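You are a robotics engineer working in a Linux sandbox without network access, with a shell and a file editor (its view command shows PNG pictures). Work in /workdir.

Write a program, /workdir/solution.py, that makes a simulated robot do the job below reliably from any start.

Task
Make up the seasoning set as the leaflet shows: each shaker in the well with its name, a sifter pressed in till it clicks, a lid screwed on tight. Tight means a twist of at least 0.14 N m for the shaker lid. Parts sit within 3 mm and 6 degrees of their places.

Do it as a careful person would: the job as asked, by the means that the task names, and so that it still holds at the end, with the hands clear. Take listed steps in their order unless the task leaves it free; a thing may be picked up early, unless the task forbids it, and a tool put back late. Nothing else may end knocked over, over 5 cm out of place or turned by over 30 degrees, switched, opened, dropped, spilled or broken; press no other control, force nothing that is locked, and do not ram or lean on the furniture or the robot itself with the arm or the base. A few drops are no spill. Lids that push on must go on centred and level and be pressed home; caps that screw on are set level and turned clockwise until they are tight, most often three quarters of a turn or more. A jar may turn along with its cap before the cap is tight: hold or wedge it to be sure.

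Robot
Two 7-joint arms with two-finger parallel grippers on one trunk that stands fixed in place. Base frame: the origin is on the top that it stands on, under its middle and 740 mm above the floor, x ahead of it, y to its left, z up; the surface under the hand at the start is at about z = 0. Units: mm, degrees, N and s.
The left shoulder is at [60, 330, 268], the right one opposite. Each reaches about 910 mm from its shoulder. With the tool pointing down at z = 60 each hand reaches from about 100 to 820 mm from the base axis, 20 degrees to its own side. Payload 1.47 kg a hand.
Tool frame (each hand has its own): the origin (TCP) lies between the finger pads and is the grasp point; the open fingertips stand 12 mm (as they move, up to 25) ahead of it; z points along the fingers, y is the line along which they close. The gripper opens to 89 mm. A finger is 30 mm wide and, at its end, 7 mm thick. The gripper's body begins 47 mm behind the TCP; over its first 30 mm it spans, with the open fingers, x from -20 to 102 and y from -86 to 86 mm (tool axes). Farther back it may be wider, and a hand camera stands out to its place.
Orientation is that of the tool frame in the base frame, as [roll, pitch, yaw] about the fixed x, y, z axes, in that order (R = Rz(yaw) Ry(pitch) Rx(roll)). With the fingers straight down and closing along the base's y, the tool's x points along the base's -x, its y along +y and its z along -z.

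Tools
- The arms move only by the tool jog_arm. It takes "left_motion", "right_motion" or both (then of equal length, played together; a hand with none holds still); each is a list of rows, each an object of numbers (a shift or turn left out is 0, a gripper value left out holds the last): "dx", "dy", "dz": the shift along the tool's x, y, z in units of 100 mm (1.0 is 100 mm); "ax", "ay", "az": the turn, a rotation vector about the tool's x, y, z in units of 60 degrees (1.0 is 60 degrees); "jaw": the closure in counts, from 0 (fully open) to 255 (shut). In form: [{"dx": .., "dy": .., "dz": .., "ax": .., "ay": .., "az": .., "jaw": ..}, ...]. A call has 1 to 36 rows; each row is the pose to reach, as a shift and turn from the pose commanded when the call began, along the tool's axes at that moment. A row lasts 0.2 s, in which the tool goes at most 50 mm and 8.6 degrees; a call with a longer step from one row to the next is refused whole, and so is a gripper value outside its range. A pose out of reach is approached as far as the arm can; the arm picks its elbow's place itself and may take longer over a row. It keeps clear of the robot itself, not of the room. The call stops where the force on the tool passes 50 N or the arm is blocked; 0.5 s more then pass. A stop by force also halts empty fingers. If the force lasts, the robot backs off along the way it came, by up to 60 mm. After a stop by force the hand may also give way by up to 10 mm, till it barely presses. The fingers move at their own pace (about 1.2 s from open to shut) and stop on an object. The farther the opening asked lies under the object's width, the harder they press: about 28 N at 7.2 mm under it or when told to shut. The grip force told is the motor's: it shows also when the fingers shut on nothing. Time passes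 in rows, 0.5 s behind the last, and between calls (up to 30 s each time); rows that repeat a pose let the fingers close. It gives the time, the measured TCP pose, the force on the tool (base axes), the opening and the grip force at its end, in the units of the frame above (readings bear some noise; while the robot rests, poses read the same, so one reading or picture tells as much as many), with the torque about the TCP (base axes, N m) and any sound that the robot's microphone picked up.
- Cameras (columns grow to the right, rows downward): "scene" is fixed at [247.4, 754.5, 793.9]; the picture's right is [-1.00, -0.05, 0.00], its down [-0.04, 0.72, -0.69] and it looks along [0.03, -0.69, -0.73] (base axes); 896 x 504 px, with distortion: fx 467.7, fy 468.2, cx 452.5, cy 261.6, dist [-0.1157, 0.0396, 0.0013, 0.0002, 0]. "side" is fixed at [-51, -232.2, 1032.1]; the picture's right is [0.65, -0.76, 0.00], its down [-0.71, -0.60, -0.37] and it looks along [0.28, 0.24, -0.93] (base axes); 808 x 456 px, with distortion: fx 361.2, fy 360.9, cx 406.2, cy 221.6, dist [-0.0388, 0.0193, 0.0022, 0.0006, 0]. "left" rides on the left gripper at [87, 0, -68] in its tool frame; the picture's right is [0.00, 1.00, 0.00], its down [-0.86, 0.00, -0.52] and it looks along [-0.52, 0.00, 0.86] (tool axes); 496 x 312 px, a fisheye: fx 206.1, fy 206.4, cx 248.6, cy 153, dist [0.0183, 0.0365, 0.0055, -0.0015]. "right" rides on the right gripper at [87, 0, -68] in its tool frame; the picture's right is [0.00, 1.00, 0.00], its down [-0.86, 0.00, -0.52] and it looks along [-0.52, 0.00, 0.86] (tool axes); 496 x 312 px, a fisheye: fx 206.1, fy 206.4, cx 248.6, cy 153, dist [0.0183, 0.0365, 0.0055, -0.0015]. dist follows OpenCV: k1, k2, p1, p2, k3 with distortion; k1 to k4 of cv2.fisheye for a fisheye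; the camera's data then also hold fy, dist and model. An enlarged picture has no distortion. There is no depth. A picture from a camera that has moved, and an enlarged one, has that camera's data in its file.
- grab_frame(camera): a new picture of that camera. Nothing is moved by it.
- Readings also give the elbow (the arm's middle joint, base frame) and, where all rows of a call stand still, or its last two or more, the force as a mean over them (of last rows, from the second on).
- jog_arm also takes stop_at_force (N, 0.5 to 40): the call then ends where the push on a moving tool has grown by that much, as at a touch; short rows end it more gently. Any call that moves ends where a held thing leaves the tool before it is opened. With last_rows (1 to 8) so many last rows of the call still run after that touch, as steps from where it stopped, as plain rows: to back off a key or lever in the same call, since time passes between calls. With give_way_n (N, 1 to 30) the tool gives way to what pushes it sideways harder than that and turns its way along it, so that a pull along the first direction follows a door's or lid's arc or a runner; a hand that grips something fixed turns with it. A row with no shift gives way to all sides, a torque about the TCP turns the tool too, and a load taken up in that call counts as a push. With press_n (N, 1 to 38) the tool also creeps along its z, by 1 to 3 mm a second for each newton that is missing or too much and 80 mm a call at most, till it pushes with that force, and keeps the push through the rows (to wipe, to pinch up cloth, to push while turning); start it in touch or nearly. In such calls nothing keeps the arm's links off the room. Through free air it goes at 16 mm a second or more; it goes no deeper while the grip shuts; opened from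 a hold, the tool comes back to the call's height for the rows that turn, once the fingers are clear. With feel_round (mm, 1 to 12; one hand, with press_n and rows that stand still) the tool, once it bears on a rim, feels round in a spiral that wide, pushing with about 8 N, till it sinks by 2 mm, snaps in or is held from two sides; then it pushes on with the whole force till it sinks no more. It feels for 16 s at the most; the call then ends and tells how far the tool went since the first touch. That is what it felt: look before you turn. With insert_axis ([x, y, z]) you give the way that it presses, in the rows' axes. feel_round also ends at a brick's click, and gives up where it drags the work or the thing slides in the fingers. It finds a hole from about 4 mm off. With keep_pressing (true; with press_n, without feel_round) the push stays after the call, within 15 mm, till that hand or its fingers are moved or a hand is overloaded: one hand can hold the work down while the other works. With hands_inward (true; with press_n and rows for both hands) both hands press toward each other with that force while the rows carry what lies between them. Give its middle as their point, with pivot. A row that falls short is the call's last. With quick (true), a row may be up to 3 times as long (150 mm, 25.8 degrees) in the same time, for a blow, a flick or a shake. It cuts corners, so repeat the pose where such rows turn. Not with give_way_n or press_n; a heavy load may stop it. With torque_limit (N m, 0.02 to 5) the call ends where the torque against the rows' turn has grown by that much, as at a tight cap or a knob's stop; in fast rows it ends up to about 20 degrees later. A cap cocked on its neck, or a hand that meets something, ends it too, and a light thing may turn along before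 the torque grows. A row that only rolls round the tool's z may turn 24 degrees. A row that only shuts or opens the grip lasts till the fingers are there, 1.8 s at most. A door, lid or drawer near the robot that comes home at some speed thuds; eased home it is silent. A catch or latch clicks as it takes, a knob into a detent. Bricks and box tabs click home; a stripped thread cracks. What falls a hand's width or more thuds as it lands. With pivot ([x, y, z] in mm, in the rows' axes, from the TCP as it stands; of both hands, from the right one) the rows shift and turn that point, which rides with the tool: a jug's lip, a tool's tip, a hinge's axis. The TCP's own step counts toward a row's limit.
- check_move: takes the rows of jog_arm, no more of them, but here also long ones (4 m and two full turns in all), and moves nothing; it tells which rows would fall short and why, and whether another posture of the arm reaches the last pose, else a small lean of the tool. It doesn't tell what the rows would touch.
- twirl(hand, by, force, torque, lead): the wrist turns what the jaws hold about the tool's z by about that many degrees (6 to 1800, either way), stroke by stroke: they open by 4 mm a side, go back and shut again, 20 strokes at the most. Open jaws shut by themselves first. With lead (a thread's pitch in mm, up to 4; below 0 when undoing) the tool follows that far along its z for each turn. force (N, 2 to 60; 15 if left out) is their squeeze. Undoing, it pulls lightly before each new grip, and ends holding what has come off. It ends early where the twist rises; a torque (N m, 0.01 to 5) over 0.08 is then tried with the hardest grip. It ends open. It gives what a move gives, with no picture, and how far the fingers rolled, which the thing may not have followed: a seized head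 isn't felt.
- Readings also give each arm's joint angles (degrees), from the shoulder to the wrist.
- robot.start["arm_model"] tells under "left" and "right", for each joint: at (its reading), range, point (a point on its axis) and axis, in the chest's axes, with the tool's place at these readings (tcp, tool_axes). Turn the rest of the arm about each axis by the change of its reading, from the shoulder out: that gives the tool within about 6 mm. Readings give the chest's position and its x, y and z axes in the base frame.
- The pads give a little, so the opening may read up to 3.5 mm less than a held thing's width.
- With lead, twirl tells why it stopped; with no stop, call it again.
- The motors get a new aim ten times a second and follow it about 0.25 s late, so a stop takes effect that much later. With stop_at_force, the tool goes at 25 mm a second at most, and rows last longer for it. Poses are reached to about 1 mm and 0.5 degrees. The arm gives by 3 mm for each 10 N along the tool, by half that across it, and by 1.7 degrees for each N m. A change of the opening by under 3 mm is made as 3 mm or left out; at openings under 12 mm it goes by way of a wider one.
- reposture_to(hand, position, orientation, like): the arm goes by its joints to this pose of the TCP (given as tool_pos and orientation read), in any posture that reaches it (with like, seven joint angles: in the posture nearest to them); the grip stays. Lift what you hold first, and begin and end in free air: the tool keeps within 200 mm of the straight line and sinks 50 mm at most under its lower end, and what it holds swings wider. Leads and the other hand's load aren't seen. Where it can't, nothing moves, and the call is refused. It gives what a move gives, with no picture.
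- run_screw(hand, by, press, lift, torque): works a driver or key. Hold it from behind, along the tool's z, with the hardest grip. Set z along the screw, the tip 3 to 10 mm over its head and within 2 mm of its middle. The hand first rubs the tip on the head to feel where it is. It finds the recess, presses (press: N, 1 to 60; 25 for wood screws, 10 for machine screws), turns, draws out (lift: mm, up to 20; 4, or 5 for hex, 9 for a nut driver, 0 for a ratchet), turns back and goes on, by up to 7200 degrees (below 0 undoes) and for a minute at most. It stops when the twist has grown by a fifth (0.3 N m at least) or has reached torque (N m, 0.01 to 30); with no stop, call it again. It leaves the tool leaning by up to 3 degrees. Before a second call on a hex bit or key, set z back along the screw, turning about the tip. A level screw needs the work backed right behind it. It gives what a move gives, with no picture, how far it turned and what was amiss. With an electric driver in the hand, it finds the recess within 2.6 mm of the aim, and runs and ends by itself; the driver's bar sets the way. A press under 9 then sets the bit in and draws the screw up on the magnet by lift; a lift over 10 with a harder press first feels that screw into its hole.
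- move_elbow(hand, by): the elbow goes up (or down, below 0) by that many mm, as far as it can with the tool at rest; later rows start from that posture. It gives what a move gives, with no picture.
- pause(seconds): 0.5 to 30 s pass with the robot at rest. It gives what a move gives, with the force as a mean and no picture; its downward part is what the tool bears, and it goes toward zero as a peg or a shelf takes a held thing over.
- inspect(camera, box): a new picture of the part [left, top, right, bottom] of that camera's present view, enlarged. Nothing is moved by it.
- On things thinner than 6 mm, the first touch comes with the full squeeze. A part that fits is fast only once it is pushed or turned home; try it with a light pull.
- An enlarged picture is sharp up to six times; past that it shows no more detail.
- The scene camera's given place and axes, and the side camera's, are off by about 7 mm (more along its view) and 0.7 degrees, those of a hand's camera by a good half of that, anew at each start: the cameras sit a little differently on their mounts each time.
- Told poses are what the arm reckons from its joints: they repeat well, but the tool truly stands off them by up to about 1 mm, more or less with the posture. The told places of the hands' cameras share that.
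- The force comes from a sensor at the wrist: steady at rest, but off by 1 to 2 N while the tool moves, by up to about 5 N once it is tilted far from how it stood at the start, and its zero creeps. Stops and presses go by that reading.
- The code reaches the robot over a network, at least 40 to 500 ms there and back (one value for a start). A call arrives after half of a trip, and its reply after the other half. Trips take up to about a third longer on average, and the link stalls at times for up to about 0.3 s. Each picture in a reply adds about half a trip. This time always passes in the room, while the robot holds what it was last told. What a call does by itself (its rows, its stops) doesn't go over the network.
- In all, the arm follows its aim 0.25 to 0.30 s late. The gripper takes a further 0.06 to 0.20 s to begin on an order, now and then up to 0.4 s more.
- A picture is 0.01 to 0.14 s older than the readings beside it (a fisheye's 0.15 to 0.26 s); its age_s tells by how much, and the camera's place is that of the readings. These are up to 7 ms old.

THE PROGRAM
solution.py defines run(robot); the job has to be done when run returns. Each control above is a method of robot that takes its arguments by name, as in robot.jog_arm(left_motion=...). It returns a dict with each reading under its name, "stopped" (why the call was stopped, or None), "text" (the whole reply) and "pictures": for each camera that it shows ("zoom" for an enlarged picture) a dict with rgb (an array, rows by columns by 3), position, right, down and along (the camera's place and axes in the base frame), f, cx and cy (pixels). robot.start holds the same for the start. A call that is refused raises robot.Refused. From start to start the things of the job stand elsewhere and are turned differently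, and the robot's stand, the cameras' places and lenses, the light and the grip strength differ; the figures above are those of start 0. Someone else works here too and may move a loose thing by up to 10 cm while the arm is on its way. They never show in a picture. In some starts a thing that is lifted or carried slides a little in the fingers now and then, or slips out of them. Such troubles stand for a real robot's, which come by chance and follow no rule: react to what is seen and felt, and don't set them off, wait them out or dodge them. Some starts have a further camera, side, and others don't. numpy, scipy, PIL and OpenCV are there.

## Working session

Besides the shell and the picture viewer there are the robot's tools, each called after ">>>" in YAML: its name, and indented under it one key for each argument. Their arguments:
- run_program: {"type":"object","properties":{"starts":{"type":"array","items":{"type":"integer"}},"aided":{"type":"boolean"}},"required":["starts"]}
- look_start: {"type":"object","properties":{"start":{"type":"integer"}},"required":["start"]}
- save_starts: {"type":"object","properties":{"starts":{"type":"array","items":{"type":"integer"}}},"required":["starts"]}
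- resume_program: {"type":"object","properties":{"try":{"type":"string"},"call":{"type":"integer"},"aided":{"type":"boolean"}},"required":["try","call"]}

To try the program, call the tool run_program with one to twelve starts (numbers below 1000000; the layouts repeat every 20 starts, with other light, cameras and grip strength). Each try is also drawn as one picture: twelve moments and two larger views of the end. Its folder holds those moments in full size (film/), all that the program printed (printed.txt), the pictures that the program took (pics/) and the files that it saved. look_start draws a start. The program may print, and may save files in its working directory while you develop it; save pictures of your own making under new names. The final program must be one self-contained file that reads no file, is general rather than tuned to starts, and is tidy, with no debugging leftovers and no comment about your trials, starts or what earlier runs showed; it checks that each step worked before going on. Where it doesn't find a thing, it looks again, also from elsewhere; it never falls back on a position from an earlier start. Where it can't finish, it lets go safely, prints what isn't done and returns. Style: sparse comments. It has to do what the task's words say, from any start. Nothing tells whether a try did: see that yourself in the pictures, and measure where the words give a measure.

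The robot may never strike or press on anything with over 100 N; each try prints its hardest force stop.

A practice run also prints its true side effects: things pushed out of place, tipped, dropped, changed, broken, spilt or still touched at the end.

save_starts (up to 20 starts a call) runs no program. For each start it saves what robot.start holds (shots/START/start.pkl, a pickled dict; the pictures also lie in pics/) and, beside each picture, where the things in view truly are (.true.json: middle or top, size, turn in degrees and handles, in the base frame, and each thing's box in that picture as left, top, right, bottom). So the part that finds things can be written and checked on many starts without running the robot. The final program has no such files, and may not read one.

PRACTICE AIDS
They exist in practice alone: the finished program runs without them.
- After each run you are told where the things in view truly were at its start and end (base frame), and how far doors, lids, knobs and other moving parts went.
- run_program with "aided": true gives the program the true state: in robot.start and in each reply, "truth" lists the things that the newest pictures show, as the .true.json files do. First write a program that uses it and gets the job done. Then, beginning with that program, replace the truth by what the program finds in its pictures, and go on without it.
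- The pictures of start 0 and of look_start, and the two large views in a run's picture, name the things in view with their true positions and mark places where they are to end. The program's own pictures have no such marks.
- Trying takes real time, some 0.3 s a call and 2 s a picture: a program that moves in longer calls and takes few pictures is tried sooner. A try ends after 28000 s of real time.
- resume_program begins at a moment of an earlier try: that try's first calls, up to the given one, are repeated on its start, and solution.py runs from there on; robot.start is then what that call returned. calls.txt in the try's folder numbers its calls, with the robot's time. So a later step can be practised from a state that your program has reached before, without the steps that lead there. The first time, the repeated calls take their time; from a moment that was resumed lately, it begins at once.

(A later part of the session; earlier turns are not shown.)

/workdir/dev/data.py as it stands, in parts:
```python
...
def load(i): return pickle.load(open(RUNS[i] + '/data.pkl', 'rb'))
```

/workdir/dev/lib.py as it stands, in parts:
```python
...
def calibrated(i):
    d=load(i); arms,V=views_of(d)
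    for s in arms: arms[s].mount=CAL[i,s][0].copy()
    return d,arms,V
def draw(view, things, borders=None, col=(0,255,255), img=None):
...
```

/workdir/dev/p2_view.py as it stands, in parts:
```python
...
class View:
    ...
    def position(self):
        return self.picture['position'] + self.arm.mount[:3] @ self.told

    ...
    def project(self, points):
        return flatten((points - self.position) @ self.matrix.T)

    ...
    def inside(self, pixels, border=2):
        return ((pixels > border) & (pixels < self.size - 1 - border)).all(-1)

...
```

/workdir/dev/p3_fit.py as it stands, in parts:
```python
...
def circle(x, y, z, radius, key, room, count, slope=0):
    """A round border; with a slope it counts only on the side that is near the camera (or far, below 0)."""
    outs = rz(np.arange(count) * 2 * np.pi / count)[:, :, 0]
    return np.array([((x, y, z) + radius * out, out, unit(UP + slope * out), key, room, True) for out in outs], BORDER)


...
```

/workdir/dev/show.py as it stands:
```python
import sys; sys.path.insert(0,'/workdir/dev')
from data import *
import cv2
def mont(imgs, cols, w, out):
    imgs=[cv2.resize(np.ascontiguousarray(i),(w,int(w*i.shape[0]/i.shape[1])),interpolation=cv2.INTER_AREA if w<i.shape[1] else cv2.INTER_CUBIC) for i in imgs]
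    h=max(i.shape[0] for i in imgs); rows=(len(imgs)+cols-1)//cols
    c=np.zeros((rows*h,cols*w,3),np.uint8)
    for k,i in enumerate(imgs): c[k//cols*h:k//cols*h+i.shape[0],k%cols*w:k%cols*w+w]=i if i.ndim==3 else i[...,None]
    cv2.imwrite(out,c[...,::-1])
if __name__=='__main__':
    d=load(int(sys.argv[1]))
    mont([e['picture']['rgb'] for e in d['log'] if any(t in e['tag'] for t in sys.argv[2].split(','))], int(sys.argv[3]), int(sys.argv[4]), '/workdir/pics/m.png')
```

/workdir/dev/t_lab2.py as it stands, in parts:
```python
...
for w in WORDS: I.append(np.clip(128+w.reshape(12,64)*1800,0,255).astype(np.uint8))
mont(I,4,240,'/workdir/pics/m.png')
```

```bash
cd /workdir/dev && cat exp.py | head -80; ls ../runs; for r in ../runs/00[3-6]*; do echo == $r; head -c 2500 $r/printed.txt; done
```

```text
def tip(w): return 12 + np.sqrt(55**2-(35.465-(44.5-w/2))**2) - 42.04
class Bot2(Bot):
    def __init__(s, robot):
        super().__init__(robot)
        s.ch = {k: Chain(robot.start['arm_model'][k], np.array(robot.start['chest position'])) for k in ('left','right')}
    def best(s, side, p, R):
        c = s.ch[side]; q, o = c.postures(np.array(p, float), R)
        m = np.minimum(q-c.limits[:,0], c.limits[:,1]-q); m[:,3] = np.minimum(q[:,3]-35, 181-q[:,3])*2
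        now = np.array(s.r[side+'_joint angles'])
        cost = (np.clip(30-m,0,None)**2).sum(1)/100+(q[:,2]/60)**2+(q[:,4]/60)**2+(np.clip(-380-o[:,:,1].min(1),0,None)/15)**2
        return q[cost.argmin()]
    def rep(s, side, p, R):
        q = s.best(side, p, R); t = s.r['time']
        s.r = s.robot.reposture_to(hand=side, position=[float(x) for x in p], orientation=[float(x) for x in Rot.from_matrix(R).as_euler('xyz', degrees=True)], like=[float(x) for x in q])
        print('rep', np.round(q,1), 'dt', round(s.r['time']-t,1)); s.say(side)
    def still(s, side, n=2, **kw):
        s.r = s.robot.jog_arm(**{side+'_motion': [{}]*n}, **kw); return s.r
def truth(robot):
    return robot.grab_frame(camera='scene')['truth']
def find(th, name, near=None):
    c = [t for t in th if t['name'] == name]
    if near is not None: c.sort(key=lambda t: np.hypot(t['centre'][0]-near[0], t['centre'][1]-near[1]))
    return c[0]
def well(blk, i):
    return np.array(blk['centre'])*[1,1,0] + rv([0,0,blk['yaw']]) @ [-112.5+75*i, 12, 0]
002_start12
003_start2
004_start0
005_start3
006_start18
007_start0
007_start13
008_start101
008_start102
008_start103
008_start104
008_start105
008_start106
008_start107
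008_start108
008_start109
008_start110
008_start111
008_start112
009_start114
009_start115
009_start116
009_start117
009_start118
009_start119
010_start108
011_start108
== ../runs/003_start2
{'name': 'seasoning block', 'centre': [309.0, 91.0, 15.0], 'size': [304.0, 96.0, 30.0], 'yaw': -92.0, 'tilt': 0, 'foot_top_z': [0.0, 30.0]}
[ 1.89929019e-16 -8.55364260e-01 -5.18027009e-01] [ 2.23152010e-16 -1.00498731e+00 -7.13812777e-04]
time: 3.5
left_tool_pos: [300.3, -53.2, 238.9]
left_orientation: [-179.8, 58.6, 90.2]
left_wrist_force: [0.2, -0.2, -2.8]
left_wrist_torque: [-0.36, 0.01, -0.04]
left_gripper_width: 88.9
left_gripper_force: 0.1
left_joint angles: [120.8, -63.1, -84.7, 152.2, -76.5, 10.2, -175.3]
left_elbow: [237.1, 526.0, 405.1]
right_tool_pos: [381.5, -261.8, 308.5]
right_orientation: [-179.9, 0.0, 180.0]
right_wrist_force: [-0.1, 0.0, -0.1]
right_wrist_torque: [0.01, -0.01, 0.0]
right_gripper_width: 88.9
right_gripper_force: 0.0
right_joint angles: [72.8, -45.0, -42.4, 129.4, -28.6, 87.4, -138.7]
right_elbow: [40.9, -512.0, 503.1]
left joints allow a turn about the tool's z of: [0.0, -360.0]
chest position: [-0.1, 0.2, 268.1]
chest axes: [[1.0, -0.0001, 0.0], [0.0001, 1.0, 0.0], [0.0, 0.0, 1.0]]
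time: 6.7
left_tool_pos: [300.3, -53.1, 239.0]
left_orientation: [180.0, 58.6, 90.1]
left_wrist_force: [0.2, -0.3, -2.7]
left_wrist_torque: [-0.34, -0.01, -0.04]
left_gripper_width: 88.9
left_gripper_force: 0.1
left_joint angles: [120.7, -63.0, -84.7, 152.2, -76.5, 10.1, -175.3]
left_elbow: [237.2, 525.9, 406.0]
right_tool_pos: [299.9, -150.1, 209.4]
right_orientation: [179.9, 0.1, -89.8]
right_wrist_force: [-0.2, 0.0, 0.2]
right_wrist_torque: [0.0, -0.02, 0.0]
right_gripper_width: 88.9
right_gripper_force: 0.0
right_joint angles: [125.8, -88.3, -54.4, 143.1, -59.2, 108.9, -175.5]
right_elbow: [266.0, -542.2, 307.1]
right joints allow a turn about the tool's z of: [360.0, -10.0]
chest position: [-0.1, 0.2, 268.1]
chest axes: [[1.0, 0.0001, 0.0], [-0.0001, 1.0, 0.0], [0.0, 0.0, 1.0]]
{'tool_pos': [300.0, -150.2, 209.6], 'orientation': [179.9, 0.0, -90.0], 'wrist_force': [-0.1, -0.1, 0.1], 'mean force': [-0.09, -0.05, 0.04], 'wrist_torque': [0.01, -0.02, 0.0], 'gripper_width': 88.9, 'gripper_force': 0.1, 'joint angles': [125.8, -88.1, -54.4, 143.0, -59.2, 108.9, -175.3], "right joints allow a turn about the tool's z of": [360.0, -10.0], 't': 7.6, 'stopped': None}
{'tool_pos': [299.9, -150.2, 209.6], 'orientation': [179.9, 0.0, -90.0], 'wrist_force': [-0.1, 0.0, 0.0], 'mean force': [-0.08, -0.07, 0.03], 'wrist_torque': [0.01, -0.02, 0.0], 'gripper_width': 54.1, 'gripper_force': 0.0, 'joint angles': [125.8, -88.1, -54.4, 143.0, -59.2, 108.9, -175.3== ../runs/004_start0
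 t 3.1 p [399.6, -220.8, 299.8] [-180.0, 0.1, 90.1] F [0.1, -0.1, 0.3] T [0.01, 0.01, 0.0] w 88.9 0.1 q [55.7, -28.3, -30.4, 127.8, -14.3, 77.6, -58.6] el [26.0, -427.0, 546.9] None []
 t 5.7 p [399.8, -219.1, 299.6] [179.9, 0.1, 19.9] F [0.1, 0.1, 0.0] T [-0.02, 0.01, 0.0] w 88.9 0.1 q [41.5, -25.2, -19.2, 128.0, -8.3, 76.3, 6.1] el [12.0, -396.0, 554.0] None []
 t 8.2 p [214.9, -141.9, 113.0] [-179.5, -31.4, -0.1] F [0.1, 0.2, 0.3] T [-0.01, 0.02, -0.04] w 88.9 0.1 q [70.7, -50.4, 0.3, 181.2, -42.4, 46.1, 100.2] el [-4.0, -511.9, 494.9] None []
 t 10.7 p [295.5, -144.3, 101.3] [179.8, 20.4, -0.2] F [-0.1, -0.2, 0.1] T [0.01, -0.01, 0.0] w 88.9 0.1 q [88.5, -12.7, -57.2, 146.2, 0.5, 58.0, 33.4] el [103.1, -368.0, 560.0] None []
 t 12.7 p [340.9, -274.0, 104.7] [-179.6, 19.8, -0.1] F [0.1, 0.3, -0.1] T [-0.04, 0.01, 0.02] w 88.9 0.1 q [75.3, -19.7, -66.0, 145.8, -14.6, 63.1, 22.7] el [86.1, -418.0, 550.8] None []
 t 14.4 p [237.2, -320.8, 119.2] [179.8, 0.0, 0.2] F [-0.6, 0.1, 0.2] T [-0.02, -0.04, -0.01] w 88.9 0.0 q [34.2, -73.7, -37.6, 177.3, -37.4, 75.9, 32.4] el [-144.8, -508.1, 390.1] None []
 t 17.1 p [203.1, -278.1, 130.9] [179.9, -0.2, 12.2] F [0.3, -0.2, 0.3] T [0.04, 0.04, -0.01] w 88.9 0.1 q [42.6, -82.5, -26.2, 179.9, -26.4, 82.5, 30.4] el [-134.0, -539.8, 353.2] stopped in row 4 (right hand): the arm was blocked (forearm on something outside); the commanded pose is now the measured one ['the right forearm leant on something, up to 178 N', 'hardest press of base, trunk or arm so far: 176 N', 'stops so far: 1', 'stopped in row 4 (right hand): the arm was blocked (forearm on something outside); the commanded pose is now the measured one']
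 t 18.6 p [207.8, -275.4, 135.6] [-179.9, -0.3, 12.2] F [-0.2, -0.3, 0.0] T [0.04, -0.03, 0.0] w 88.9 0.0 q [43.7, -80.5, -26.5, 178.7, -26.5, 81.4, 30.9] el [-127.1, -540.9, 363.0] stopped in row 2 (right hand): the arm was blocked; the commanded pose is now the measured one ['the right forearm leant on something, up to 32 N', 'hardest press of base, trunk or arm so far: 176 N', 'stops so far: 2', 'stopped in row 2 (right hand): the arm was blocked; the commanded pose is now the measured one']
 t 21.9 p [339.7, 200.1, 299.7] [-179.8, 0.1, -89.9] F [-0.3, -0.1, 0.1] T [0.02, -0.06, 0.0] w 88.9 0.1 q [19.1, -33.9, 4.5, 135.6, 2.5, 78.1, -67.6] el [-55.0, 365.1, 539.9] None ['hardest press of base, trunk or arm so far: 176 N', 'stops so far: 2']
 t 23.5 p [319.7, 116.5, 257.5] [179.8, -31.1, -89.9] F [0.3, 0.1, -== ../runs/005_start3
rep [  8.7 -20.3  -0.8 128.6  -0.3  71.7 -12. ] dt 4.1
 t 4.1 p [430.3, -279.8, 279.7] [180.0, 0.0, 20.1] F [-0.5, -0.2, 0.0] T [0.03, -0.07, 0.0] w 88.8 0.1 q [7.4, -20.2, 0.3, 128.6, 0.1, 71.7, -12.5] el [8.8, -335.9, 561.1] None []
rep [  2.3 -37.1   1.1 145.8   0.7  71.3 -98. ] dt 1.7
 t 5.8 p [349.9, 311.2, 249.9] [179.9, -0.3, -100.8] F [0.2, 0.3, -0.1] T [-0.04, 0.02, 0.0] w 88.8 0.0 q [2.1, -37.0, 1.1, 145.8, 1.1, 71.3, -98.1] el [-74.0, 333.9, 533.9] None []
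above t 7.0 p [347.6, 311.3, 150.3] [179.9, 0.3, -101.4] F [-0.3, -0.3, 0.2] T [0.04, -0.04, 0.0] w 62.1 0.0 q [2.9, -31.0, 1.1, 158.8, 0.3, 52.2, -97.8] el [-46.0, 334.1, 546.0] None []
down t 9.5 p [347.0, 311.2, 68.0] [179.8, 0.3, -101.2] F [-0.3, 0.1, 0.3] T [-0.01, -0.05, 0.01] w 62.1 0.1 q [3.1, -17.1, 0.8, 164.9, -0.1, 32.3, -97.2] el [24.0, 331.1, 564.1] None []
grip t 11.4 p [346.9, 311.2, 68.0] [179.9, 0.3, -101.2] F [-0.4, -0.1, 0.6] T [-0.01, -0.05, 0.01] w 42.1 21.9 q [3.1, -17.1, 0.8, 164.9, -0.1, 32.3, -97.2] el [24.1, 331.0, 563.1] None []
up t 12.6 p [346.5, 311.3, 159.6] [-179.9, -0.2, -101.2] F [-0.2, 0.4, -1.3] T [-0.06, -0.03, 0.01] w 42.1 22.3 q [2.1, -32.4, 1.5, 158.1, 1.2, 54.2, -98.5] el [-52.9, 333.2, 543.8] None []
over well t 16.5 p [315.6, 67.4, 95.2] [-180.0, -0.1, -84.0] F [0.1, 0.1, -1.1] T [-0.01, 0.02, 0.01] w 42.1 22.0 q [12.9, -7.8, 33.3, 148.6, 7.0, 38.1, -43.5] el [57.1, 301.1, 563.9] None []
in t 19.0 p [316.0, 67.3, 68.1] [179.9, 0.1, -84.0] F [-0.8, 0.6, 0.6] T [0.07, 0.04, 0.0] w 42.1 21.5 q [12.1, -2.4, 33.9, 149.6, 2.5, 32.6, -40.1] el [83.9, 294.7, 563.2] stopped in row 10 (left hand): the force on the tool changed by as much as was asked; the commanded pose now lies on the row's line, as far along as the tool got ["stopped in row 10 (left hand): the force on the tool changed by as much as was asked; the commanded pose now lies on the row's line, as far along as the tool got"]
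still t 20.2 p [316.1, 67.2, 68.1] [179.9, 0.1, -84.0] F [-0.4, 0.8, 0.2] T [0.03, 0.03, 0.0] w 42.1 21.5 q [12.1, -2.4, 33.9, 149.6, 2.5, 32.5, -40.2] el [83.9, 294.7, 563.2] None []
open t 21.4 p [316.1, 67.2, 68.1] [179.9, 0.0, -84.0] F [-0.1, 0.0, 0.0] T [-0.01, -0.01, 0.0] w 56.4 0.0 q [12.1, -2.4, 33.9, 149.6, 2.5, 32.5, -40.2] el [83.9, 294.7, 563.2] None []
park t 26.3 p [349.3, 448.9, 251.1] [-179.6, -0.3, 0.2] F [-0.1, 0.1, 0.0] T [-0.02, 0.0, -0.01] w 56.4 0.1 q [-23.6, -32.4, 1.2, 142.7, 0.4, 69.3, -22.6] el [-42.9, 284.1, 542.9] None []
{'name': 'basil shaker', 'c== ../runs/006_start18
rep [  8.7 -20.3  -0.8 128.7  -0.3  71.7 -12. ] dt 3.3
 t 3.3 p [430.3, -280.0, 279.9] [-179.8, 0.1, 20.0] F [0.0, -0.2, -0.1] T [0.01, 0.0, 0.01] w 88.8 0.0  
rep [  4.3 -37.1  -0.5 145.8  -0.3  71.3 -56. ] dt 2.8
 t 6.1 p [349.5, 311.3, 249.7] [179.7, 0.0, -59.6] F [-0.2, 0.2, -0.3] T [-0.03, -0.01, 0.0] w 88.8 0.0  
grip t 14.4 p [374.1, 304.6, 68.4] [-180.0, 0.0, 30.1] F [0.0, 0.4, 0.1] T [-0.02, 0.0, 0.0] w 42.0 24.7  
over well t 22.0 p [318.6, 52.2, 93.6] [-180.0, 0.1, -89.9] F [-0.1, 0.0, -1.3] T [-0.01, -0.02, 0.0] w 42.0 25.3  
in t 23.5 p [318.0, 52.2, 85.8] [-180.0, 0.1, -90.0] F [-0.1, 0.1, -1.4] T [0.0, -0.01, 0.0] w 42.0 25.5 stopped in row 4 (left hand): the force on the tool changed by as much as was as 
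feel t 27.0 p [317.7, 52.6, 68.4] [179.9, 0.1, -89.5] F [-0.4, 0.6, 0.6] T [-0.02, -0.03, 0.0] w 42.0 24.5 stopped in row 4 (left hand): it sank and bears again, or is held from two sides ['the left tool went since the first touch: [-0.7, 0.7, -17.4]']
{'name': 'basil shaker', 'centre': [317.0, 52.0, 46.0], 'size': [42.0, 42.0, 72.0], 'yaw': -90.0, 'tilt': 0, 'foot_top_z': [10.0, 82.0]} [317.   52.5   0. ]
grip t 39.8 p [348.5, 449.2, 67.2] [-179.8, 0.0, -15.6] F [-0.3, 0.2, 0.2] T [-0.02, -0.05, 0.0] w 42.0 25.2  
over well t 46.3 p [317.2, 204.9, 91.9] [179.8, 0.2, -90.0] F [-0.1, 0.0, -1.4] T [0.0, 0.0, 0.0] w 42.0 24.9  
in t 47.9 p [317.6, 204.4, 85.3] [179.8, 0.0, -90.1] F [-0.6, -1.8, -0.8] T [-0.09, -0.02, -0.03] w 42.0 25.4 stopped in row 4 (left hand): the force on the tool changed by as much as was as 
feel t 67.5 p [312.0, 203.9, 67.5] [-178.7, 0.6, -89.0] F [4.3, 1.4, 6.2] T [-0.08, -0.06, -0.1] w 42.0 24.8  ['the left tool went since the first touch: [-5.3, 0.2, 0.2]']
{'name': 'garlic shaker', 'centre': [313.0, 204.0, 46.0], 'size': [42.0, 42.0, 72.0], 'yaw': 1.0, 'tilt': 0, 'foot_top_z': [10.0, 82.0]} [317.  202.5   0. ]
grip t 80.1 p [254.1, 460.4, 68.2] [-179.8, 0.1, 0.8] F [0.0, 0.3, 0.1] T [-0.03, 0.0, 0.0] w 42.0 24.7  
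over well t 88.5 p [318.9, 126.0, 93.0] [179.9, 0.0, -87.0] F [0.0, 0.0, -1.5] T [0.01, 0.0, 0.0] w 42.0 24.4  
in t 89.9 p [318.4, 126.1, 88.3] [179.9, 0.1, -87.0] F [-0.1, 0.3, 0.2] T [0.03, -0.02, 0.0] w 42.0 24.6 stopped in row 3 (left hand): the force on the tool changed by as much as was as 
feel t 98.5 p [314.2, 129.3, 68.3] [179.8, -0.3, -88.2] F [0.2, 0.2, 0.4] T [0.02, 0.0, -0.01] w 42.0 24.6 stopped in row 4 (left hand): it sank and bears again, or is held from two sides ['the left tool went 
```

```bash
cd /workdir/dev && cat > /tmp/a.py <<'E'
from lib import *
d=load(0)
for e in d['log'][:2]:
    p=e['picture']; print({k:(v if k!='rgb' else v.shape) for k,v in p.items()})
print({k:(v if k!='rgb' else v.shape) for k,v in d['start']['pictures']['left'].items()})
print(d['start'].keys())
for t in d['truth']: print(t)
E
PYTHONPATH=. python3 /tmp/a.py | cut -c1-600
```

```text
Traceback (most recent call last):
  File "/tmp/a.py", line 1, in <module>
    from lib import *
  File "/workdir/dev/lib.py", line 2, in <module>
    from show import *
  File "/workdir/dev/show.py", line 3, in <module>
    import cv2
ModuleNotFoundError: No module named 'cv2'
```

```bash
cd /workdir/dev && cp /tmp/a.py t_a.py && python3 t_a.py | cut -c1-500; tail -n 32 ../runs/006_start18/printed.txt | cut -c1-260
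```

```text
{'position': array([330.1,  64.3, 367.6]), 'right': array([-1.,  0., -0.]), 'down': array([-0.  ,  0.86,  0.52]), 'along': array([ 0.  ,  0.52, -0.86]), 'f': 359.1, 'cx': 430.3, 'cy': 394.5, 'age_s': 0.178, 'rgb': (496, 496, 3)}
{'position': array([330.1,  64.3, 367.6]), 'right': array([-1.,  0., -0.]), 'down': array([-0.  ,  0.86,  0.52]), 'along': array([ 0.  ,  0.52, -0.86]), 'f': 360.5, 'cx': 68.2, 'cy': 394.5, 'age_s': 0.196, 'rgb': (496, 496, 3)}
{'position': array([294.1,  94.7, 406.9]), 'right': array([0.  , 1.  , 0.01]), 'down': array([ 0.85, -0.01,  0.52]), 'along': array([ 0.52,  0.  , -0.85]), 'f': 206.1, 'cx': 248.6, 'cy': 153.0, 'fy': 206.4, 'dist': array([ 0.02,  0.04,  0.01, -0.  ]), 'model': 'fisheye', 'age_s': 0.188, 'rgb': (312, 496, 3)}
dict_keys(['stopped', 'text', 'time', 'left_tool_pos', 'left_orientation', 'left_wrist_force', 'left_wrist_torque', 'left_gripper_width', 'left_gripper_force', 'left_joint angles', 'left_elbow', 'right_tool_pos', 'right_orientation', 'right_wrist_force', 'right_wrist_torque', 'right_gripper_width', 'right_gripper_force', 'right_joint angles', 'right_elbow', 'chest position', 'chest axes', 'truth', 'pictures', 'arm_model'])
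{'name': 'seasoning block', 'centre': [307.0, 78.0, 15.0], 'size': [304.0, 96.0, 30.0], 'yaw': -95.0, 'tilt': 0, 'foot_top_z': [0.0, 30.0]}
{'name': 'garlic shaker', 'centre': [321.0, 443.0, 46.0], 'size': [42.0, 42.0, 72.0], 'yaw': -81.0, 'tilt': 0, 'foot_top_z': [10.0, 82.0]}
{'name': 'paprika shaker', 'centre': [258.0, 425.0, 46.0], 'size': [42.0, 42.0, 72.0], 'yaw': 78.0, 'tilt': 0, 'foot_top_z': [10.0, 82.0]}
{'name': 'basil shaker', 'centre': [447.0, 426.0, 21.0], 'size': [42.0, 42.0, 72.0], 'yaw': 38.0, 'tilt': 90, 'foot_top_z': [0.0, 42.0]}
{'name': 'pepper shaker', 'centre': [262.0, 288.0, 46.0], 'size': [42.0, 42.0, 72.0], 'yaw': 1.0, 'tilt': 0, 'foot_top_z': [10.0, 82.0]}
{'name': 'sifter', 'centre': [253.0, -143.0, 16.0], 'size': [34.0, 34.0, 11.0], 'yaw': 90.0, 'tilt': 0, 'foot_top_z': [10.0, 21.0]}
{'name': 'sifter', 'centre': [126.0, -240.0, 6.0], 'size': [34.0, 34.0, 11.0], 'yaw': 17.0, 'tilt': 0, 'foot_top_z': [0.0, 11.0]}
{'name': 'sifter', 'centre': [353.0, -119.0, 16.0], 'size': [34.0, 34.0, 11.0], 'yaw': 60.0, 'tilt': 0, 'foot_top_z': [10.0, 21.0]}
{'name': 'sifter', 'centre': [313.0, -207.0, 16.0], 'size': [34.0, 34.0, 11.0], 'yaw': 110.0, 'tilt': 0, 'foot_top_z': [10.0, 21.0]}
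{'name': 'shaker lid', 'centre': [220.0, -321.0, 16.0], 'size': [42.0, 42.0, 20.0], 'yaw': -10.0, 'tilt': 20, 'foot_top_z': [-3.0, 36.0]}
{'name': 'shaker lid', 'centre': [298.0, -274.0, 20.0], 'size': [42.0, 42.0, 20.0], 'yaw': 167.0, 'tilt': 0, 'foot_top_z': [10.0, 30.0]}
{'name': 'shaker lid', 'centre': [428.0, -275.0, 20.0], 'size': [42.0, 42.0, 20.0], 'yaw': 159.0, 'tilt': 0, 'foot_top_z': [10.0, 30.0]}
{'name': 'shaker lid', 'centre': [424.0, -142.0, 20.0], 'size': [42.0, 42.0, 20.0], 'yaw': -61.0, 'tilt': 0, 'foot_top_z': [10.0, 30.0]}
{'name': 'seasoning set leaflet', 'centre': [562.0, 199.0, 133.0], 'size': [420.0, 193.0, 265.0], 'yaw': -90.0, 'tilt': 0, 'foot_top_z': [0.0, 265.0]}
{'name': 'lid board', 'centre': [325.0, -215.0, 5.0], 'size': [220.0, 220.0, 10.0], 'yaw': -90.0, 'tilt': 0, 'foot_top_z': [0.0, 10.0]}
{'name': 'shaker board', 'centre': [310.0, 374.0, 5.0], 'size': [190.0, 190.0, 10.0], 'yaw': -87.0, 'tilt': 0, 'foot_top_z': [0.0, 10.0]}
over t 489.0 p [317.3, 129.1, 118.9] [179.9, -0.2, 60.0] F [0.0, -0.9, -0.3] T [0.12, -0.01, 0.01] w 42.0 24.4  
touch t 490.7 p [317.3, 129.5, 113.7] [180.0, -0.2, 60.0] F [-0.4, -0.9, 0.1] T [0.12, 0.01, 0.01] w 42.0 25.3 stopped in row 4 (right hand): the force on the tool changed by as much as was a 
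feel t 508.9 p [317.3, 135.9, 100.7] [179.7, 0.2, 58.6] F [-1.9, -7.1, 7.7] T [-0.04, -0.04, -0.03] w 42.0 24.6  ['the right tool went since the first touch: [-0.8, 5.0, -5.8]']
{'name': 'shaker lid', 'centre': [317.0, 135.0, 88.0], 'size': [42.0, 42.0, 20.0], 'yaw': 121.0, 'tilt': 6, 'foot_top_z': [75.0, 100.0]}
twirl 0.20 t 558.8 p [315.0, 129.1, 97.0] [179.7, -0.6, 52.0] F [0.0, -1.1, -0.1] T [0.18, -0.01, 0.01] w 62.8 0.0 the twist at the wrist rose to the torque asked for ['fingers rolled: 529.0', 'strokes: 6', 'stopped: the twist at the wrist rose to the torque a
{'name': 'shaker lid', 'centre': [315.0, 129.0, 80.0], 'size': [42.0, 42.0, 20.0], 'yaw': -54.0, 'tilt': 0, 'foot_top_z': [70.0, 90.0]}
grip lid t 568.7 p [357.1, -302.7, 38.7] [180.0, -0.1, 29.9] F [-0.2, -1.0, 0.3] T [0.14, -0.04, 0.0] w 41.6 25.2  
over t 575.6 p [314.0, 202.7, 117.7] [179.7, 0.2, 60.3] F [0.0, -1.2, -0.3] T [0.17, -0.02, 0.0] w 41.6 25.0  
touch t 578.2 p [314.1, 202.5, 104.8] [-179.8, 0.3, 59.8] F [-0.1, -0.6, 0.3] T [0.17, -0.04, 0.0] w 41.2 24.7 stopped in row 9 (right hand): the force on the tool changed by as much as was a 
{'name': 'shaker lid', 'centre': [314.0, 203.0, 86.0], 'size': [42.0, 42.0, 20.0], 'yaw': 21.0, 'tilt': 0, 'foot_top_z': [76.0, 96.0]}
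twirl 0.20 t 618.9 p [315.1, 202.8, 99.6] [179.5, -0.1, -62.5] F [0.2, -1.1, -0.1] T [0.17, 0.03, 0.0] w 61.6 0.0 the twist at the wrist rose to the torque asked for ['fingers rolled: 490.0', 'strokes: 5', 'stopped: the twist at the wrist rose to the torque as
{'name': 'shaker lid', 'centre': [314.0, 204.0, 80.0], 'size': [42.0, 42.0, 20.0], 'yaw': -158.0, 'tilt': 0, 'foot_top_z': [70.0, 90.0]}
time: 620.6
left_tool_pos: [349.6, 549.4, 280.1]
left_orientation: [-180.0, 0.0, 29.9]
left_wrist_force: [0.1, -0.1, -0.4]
left_wrist_torque: [0.01, 0.03, 0.0]
left_gripper_width: 56.4
left_gripper_force: 0.0
left_joint angles: [-24.1, -22.7, -11.1, 130.2, -4.5, 72.2, -3.1]
left_elbow: [-4.1, 312.9, 558.1]
right_tool_pos: [315.1, 202.8, 150.3]
right_orientation: [179.5, 0.0, -62.5]
right_wrist_force: [0.3, -1.0, -0.1]
right_wrist_torque: [0.15, 0.03, 0.0]
right_gripper_width: 62.0
right_gripper_force: 0.2
right_joint angles: [70.9, 27.6, -8.0, 92.9, 4.5, 60.1, 124.0]
right_elbow: [126.9, -160.0, 502.9]
right joints allow a turn about the tool's z of: [60.0, -330.0]
chest position: [0.2, -0.2, 268.0]
chest axes: [[1.0, 0.0, 0.0], [0.0, 1.0, 0.0], [0.0, 0.0, 1.0]]
```

```bash
cd /workdir && grep -n -i -E "sifter|touch|press|snap" runs/006_start18/printed.txt | cut -c1-210 | head -40; ls runs/006_start18; grep -n "def run" -A70 runs/006_start18/solution.py 2>/dev/null | head -90
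```

```text
8:feel t 27.0 p [317.7, 52.6, 68.4] [179.9, 0.1, -89.5] F [-0.4, 0.6, 0.6] T [-0.02, -0.03, 0.0] w 42.0 24.5 stopped in row 4 (left hand): it sank and bears again, or is held from two sides ['the left tool went
13:feel t 67.5 p [312.0, 203.9, 67.5] [-178.7, 0.6, -89.0] F [4.3, 1.4, 6.2] T [-0.08, -0.06, -0.1] w 42.0 24.8  ['the left tool went since the first touch: [-5.3, 0.2, 0.2]']
18:feel t 98.5 p [314.2, 129.3, 68.3] [179.8, -0.3, -88.2] F [0.2, 0.2, 0.4] T [0.02, 0.0, -0.01] w 42.0 24.6 stopped in row 4 (left hand): it sank and bears again, or is held from two sides ['the left tool wen
22:touch t 120.4 p [318.4, 52.4, 111.2] [-179.8, -0.2, 60.0] F [-0.3, -0.8, 0.3] T [0.08, 0.03, 0.0] w 33.2 25.1 stopped in row 5 (right hand): the force on the tool changed by as much as was a 
23:feel t 137.7 p [320.3, 53.2, 107.4] [-178.8, 0.3, 60.7] F [-6.9, 3.4, 7.6] T [0.25, 0.36, -0.04] w 33.2 24.8  ['the right tool went since the first touch: [1.2, -0.1, -3.7]']
24:{'name': 'sifter', 'centre': [319.0, 53.0, 83.0], 'size': [34.0, 34.0, 11.0], 'yaw': -157.0, 'tilt': 2, 'foot_top_z': [77.0, 89.0]} [317.   52.5   0. ]
25:touch top t 145.1 p [318.9, 51.6, 111.5] [179.3, -0.1, 60.1] F [-0.2, -0.6, 0.8] T [0.07, -0.01, 0.0] w 0.0 18.9 stopped in row 9 (right hand): the force on the tool changed by as much as was a 
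26:press 18 t 146.9 p [319.9, 52.8, 110.1] [179.5, 0.0, 60.1] F [-3.7, -6.5, 18.3] T [-0.15, 0.12, 0.01] w 0.0 18.6  ['heard: snap']
27:press 23 t 148.7 p [320.3, 52.9, 110.0] [179.5, 0.1, 60.2] F [-5.2, -8.9, 22.9] T [-0.21, 0.13, 0.05] w 0.0 18.6  
28:press 28 t 150.5 p [320.6, 52.8, 109.8] [179.5, 0.0, 60.2] F [-6.5, -10.6, 26.9] T [-0.22, 0.16, 0.04] w 0.0 18.9  
29:press 34 t 152.3 p [320.7, 53.0, 109.7] [179.4, 0.0, 60.1] F [-6.4, -12.6, 32.4] T [-0.31, 0.2, 0.04] w 0.0 18.8  
30:{'name': 'sifter', 'centre': [316.0, 54.0, 81.0], 'size': [34.0, 34.0, 11.0], 'yaw': -163.0, 'tilt': 0, 'foot_top_z': [75.0, 86.0]} [317.   52.5   0. ]
33:touch t 170.9 p [317.5, 129.6, 111.1] [-179.8, 0.2, 59.9] F [-0.3, -0.6, 0.5] T [0.08, -0.01, 0.0] w 33.2 24.5 stopped in row 6 (right hand): the force on the tool changed by as much as was a 
34:feel t 188.3 p [311.0, 127.9, 106.9] [178.6, -0.3, 58.8] F [4.0, -0.7, 7.4] T [0.05, -0.23, 0.0] w 33.2 25.3  ['the right tool went since the first touch: [-7.5, -2.7, -4.2]']
35:{'name': 'sifter', 'centre': [312.0, 128.0, 83.0], 'size': [34.0, 34.0, 11.0], 'yaw': -176.0, 'tilt': 2, 'foot_top_z': [77.0, 90.0]} [317.  127.5   0. ]
36:touch top t 195.4 p [314.5, 127.5, 112.3] [-179.5, 0.3, 60.3] F [-0.1, -0.9, 0.3] T [0.11, -0.02, 0.01] w 12.0 0.1 stopped in row 8 (right hand): the force on the tool changed by as much as was a 
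37:press 18 t 197.2 p [314.2, 128.5, 110.9] [-179.8, 0.1, 60.3] F [-3.2, -6.9, 17.7] T [-0.12, 0.01, 0.0] w 12.0 0.1  ['heard: snap']
38:press 23 t 199.0 p [314.5, 128.3, 110.7] [-179.8, 0.0, 60.2] F [-4.4, -8.7, 23.0] T [-0.18, 0.07, -0.03] w 12.4 0.7  
39:press 28 t 200.8 p [314.7, 128.5, 110.6] [-179.7, 0.1, 60.2] F [-5.6, -10.6, 27.4] T [-0.22, 0.11, -0.05] w 12.4 1.1  
40:press 34 t 202.6 p [314.7, 128.7, 110.5] [-179.9, 0.0, 60.2] F [-5.9, -12.9, 32.7] T [-0.32, 0.11, -0.04] w 12.8 1.8  
41:{'name': 'sifter', 'centre': [315.0, 129.0, 81.0], 'size': [34.0, 34.0, 11.0], 'yaw': 175.0, 'tilt': 0, 'foot_top_z': [75.0, 86.0]} [317.  127.5   0. ]
44:touch t 219.6 p [313.8, 202.6, 110.9] [180.0, 0.1, 59.7] F [-0.3, 0.0, 0.1] T [0.09, -0.02, 0.0] w 32.8 25.1 stopped in row 6 (right hand): the force on the tool changed by as much as was a 
45:feel t 237.6 p [313.1, 203.8, 106.3] [180.0, -0.4, 60.1] F [-0.1, 0.6, 10.2] T [0.1, -0.12, 0.0] w 32.8 24.8  ['the right tool went since the first touch: [-0.2, 0.7, 0.1]']
46:{'name': 'sifter', 'centre': [313.0, 204.0, 82.0], 'size': [34.0, 34.0, 11.0], 'yaw': 108.0, 'tilt': 2, 'foot_top_z': [76.0, 88.0]} [317.  202.5   0. ]
47:touch top t 244.8 p [315.7, 202.2, 111.3] [-179.8, 0.3, 60.1] F [-0.1, -0.9, 0.5] T [0.13, -0.02, 0.0] w 0.0 19.2 stopped in row 7 (right hand): the force on the tool changed by as much as was a 
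48:press 18 t 246.5 p [315.7, 203.3, 109.9] [-179.9, 0.1, 60.1] F [-2.3, -7.3, 17.4] T [-0.11, 0.06, 0.0] w 0.0 18.9  ['heard: snap']
49:press 23 t 248.3 p [315.8, 203.3, 109.8] [-179.9, 0.0, 60.0] F [-3.5, -10.3, 23.8] T [-0.18, 0.1, -0.02] w 0.0 19.1  
50:press 28 t 250.1 p [315.9, 203.5, 109.7] [180.0, 0.0, 60.1] F [-4.2, -12.8, 29.0] T [-0.26, 0.15, -0.02] w 0.0 18.8  
51:press 34 t 251.9 p [316.1, 203.7, 109.7] [180.0, 0.0, 60.1] F [-5.3, -15.2, 33.9] T [-0.38, 0.15, 0.01] w 0.0 19.1  
52:{'name': 'sifter', 'centre': [314.0, 204.0, 81.0], 'size': [34.0, 34.0, 11.0], 'yaw': 107.0, 'tilt': 0, 'foot_top_z': [75.0, 86.0]} [317.  202.5   0. ]
55:touch t 268.3 p [318.6, 52.0, 114.4] [-179.8, -0.3, 60.0] F [-0.2, -1.0, 0.3] T [0.14, -0.04, -0.01] w 41.6 25.4 stopped in row 5 (right hand): the force on the tool changed by as much as was a 
56:feel t 281.0 p [317.6, 49.8, 104.2] [-178.8, -1.5, 59.7] F [-0.4, -0.7, 1.1] T [0.09, -0.07, 0.0] w 40.8 24.9 stopped in row 4 (right hand): it sank and bears again, or is held from two side ['the right tool
70:touch t 490.7 p [317.3, 129.5, 113.7] [180.0, -0.2, 60.0] F [-0.4, -0.9, 0.1] T [0.12, 0.01, 0.01] w 42.0 25.3 stopped in row 4 (right hand): the force on the tool changed by as much as was a 
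71:feel t 508.9 p [317.3, 135.9, 100.7] [179.7, 0.2, 58.6] F [-1.9, -7.1, 7.7] T [-0.04, -0.04, -0.03] w 42.0 24.6  ['the right tool went since the first touch: [-0.8, 5.0, -5.8]']
77:touch t 578.2 p [314.1, 202.5, 104.8] [-179.8, 0.3, 59.8] F [-0.1, -0.6, 0.3] T [0.17, -0.04, 0.0] w 41.2 24.7 stopped in row 9 (right hand): the force on the tool changed by as much as was a 
calls.txt
film
film.png
pics
printed.txt
solution.py
147:def run(robot):
148-    b = Bot2(robot); L='left'; Rr='right'
149-    th = robot.start['truth']; blk = find(th, 'seasoning block')
150-    b.rep(Rr, [430,-280,280], facing(20))
151-    b.rep(L, [350,311,250], facing(-60))
152-    for name, i, off, dy, yaw in (('basil',2,[1.5,0,0],0,30),('garlic',0,[0,2.5,0],0,-16),('paprika',1,[2,-2,0],3,1)):
153-        sh = find(truth(robot), name+' shaker'); c = np.array(sh['centre']); R = facing(yaw)
154-        b.move(L, [c[0],c[1],170], R, jaw=255*(1-60/89))
155-        sh = find(truth(robot), name+' shaker'); c = np.array(sh['centre']); R = facing(yaw+(sh['yaw']-yaw+45)%90-45)
156-        b.move(L, [c[0],c[1],170], R)
157-        b.move(L, [c[0],c[1],67.6], R, step=20); b.grip(L, 30); b.say(L,'grip')
158-        b.move(L, [c[0],c[1],170], R)
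159-        w = well(blk, i)+off; R = facing(blk['yaw']+dy)
160-        b.move(L, w+[0,0,170], R); b.move(L, w+[0,0,100], R); b.move(L, w+[0,0,93], R); b.say(L,'over well')
161-        b.move(L, w+[0,0,62], R, step=4, stop_at_force=5); b.say(L,'in')
162-        if b.pose(L)[0][2] > 72:
163-            b.still(L, 4, press_n=10, feel_round=5); b.say(L,'feel')
164-        b.grip(L, 56)
165-        b.move(L, b.pose(L)[0]*[1,1,0]+[0,0,170], b.pose(L)[1])
166-        print(find(truth(robot), name+' shaker'), well(blk,i))
167-    b.move(L, [350,550,280], facing(30))
168-    for i, near, off in ((2,(332,-114),[1,0,0]),(1,(342,-210),[0,2,0]),(0,(253,-143),[-3,0,0])):
169-        w = well(blk,i)
170-        c = np.array(find(truth(robot), 'sifter', near)['centre']); R = facing(40)
171-        b.move(Rr, [c[0],c[1],130], R, jaw=255*(1-50/89))
172-        c = np.array(find(truth(robot), 'sifter', c)['centre'])
173-        b.move(Rr, [c[0],c[1],60], R); b.move(Rr, [c[0],c[1],10+5+tip(33)], R, step=8)
174-        b.grip(Rr, 0); b.say(Rr,'grip')
175-        b.move(Rr, [c[0],c[1],140], R); R = facing(60)
176-        b.move(Rr, w+off+[0,0,140], R); b.move(Rr, w+off+[0,0,117], R); b.move(Rr, w+off+[0,0,116], R); b.say(Rr,'over')
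177-        b.move(Rr, w+off+[0,0,100], R, step=1.5, stop_at_force=3); b.say(Rr,'touch')
178-        b.still(Rr, 4, press_n=8 if i else 32, feel_round=4); b.say(Rr,'feel')
179-        print(find(truth(robot),'sifter',w), w)
180-        p = b.pose(Rr)[0]
181-        b.grip(Rr, 46); b.move(Rr, p+[0,0,20], R); b.grip(Rr, 0 if i != 1 else 12)
182-        b.move(Rr, w+[0,0,105], R, step=2, stop_at_force=3); b.say(Rr,'touch top')
183-        for f in (18, 23, 28, 34):
184-            b.still(Rr, 5, press_n=f); b.say(Rr,'press %d'%f)
185-        b.move(Rr, w+[0,0,140], R, jaw=255*(1-60/89))
186-        print(find(truth(robot),'sifter',w), w)
187-    for i, near, off, tq in ((2,(395,-109),[1,0,0],(.2,.3,.4,.6,.9)),(1,(397,-215),[0,2.2,0],(.2,)),(0,(357,-303),[-3.2,0,0],(.2,))):
188-        w = well(blk,i)
189-        c = np.array(find(truth(robot), 'shaker lid', near)['centre']); R = facing(30)
190-        b.move(Rr, [c[0],c[1],130], R, jaw=255*(1-60/89))
191-        c = np.array(find(truth(robot), 'shaker lid', c)['centre'])
192-        b.move(Rr, [c[0],c[1],70], R); b.move(Rr, [c[0],c[1],10+5+tip(41)], R, step=10); b.grip(Rr, 30); b.say(Rr,'grip lid')
193-        b.move(Rr, [c[0],c[1],140], R); R = facing(60)
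194-        b.move(Rr, w+off+[0,0,140], R); b.move(Rr, w+off+[0,0,120], R); b.move(Rr, w+off+[0,0,119], R); b.say(Rr,'over')
195-        b.move(Rr, w+off+[0,0,95], R, step=2, stop_at_force=3); b.say(Rr,'touch')
196-        if b.pose(Rr)[0][2] > 107:
197-            b.still(Rr, 4, press_n=8, feel_round=4); b.say(Rr,'feel')
198-        print(find(truth(robot),'shaker lid',w))
199-        for t in tq:
200-            b.r = robot.twirl(hand=Rr, by=720, force=20, torque=t, lead=4); b.say(Rr,'twirl %.2f'%t)
201-            print(find(truth(robot),'shaker lid',w))
202-        b.move(Rr, b.pose(Rr)[0]+[0,0,50], b.pose(Rr)[1])
203-    print(b.r['text'])
```

```bash
cd /workdir/dev && cat > t_a.py <<'E'
from lib import *
d,arms,V=calibrated(13); I=[]
for v in V:
    P=np.array([[60,0,30.]])
    if v.inside(v.project(P),30).all():
        img=draw(v,[])
        for z,c in ((0,(255,0,0)),(50,(0,255,0)),(100,(0,0,255))):
            for x in (0,50,100):
                for y in (-50,0,50):
                    u=v.project(np.array([x,y,z],float)); cv2.circle(img,tuple(u.round().astype(int).tolist()),3,c,-1)
        cv2.putText(img,'%s %s'%(v.side,v.position.round()),(5,20),0,0.6,(255,255,0),2)
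        I.append(img)
print(len(I)); mont(I[:6],3,420,'/workdir/pics/m.png')
E
python3 t_a.py
```

```text
7
```

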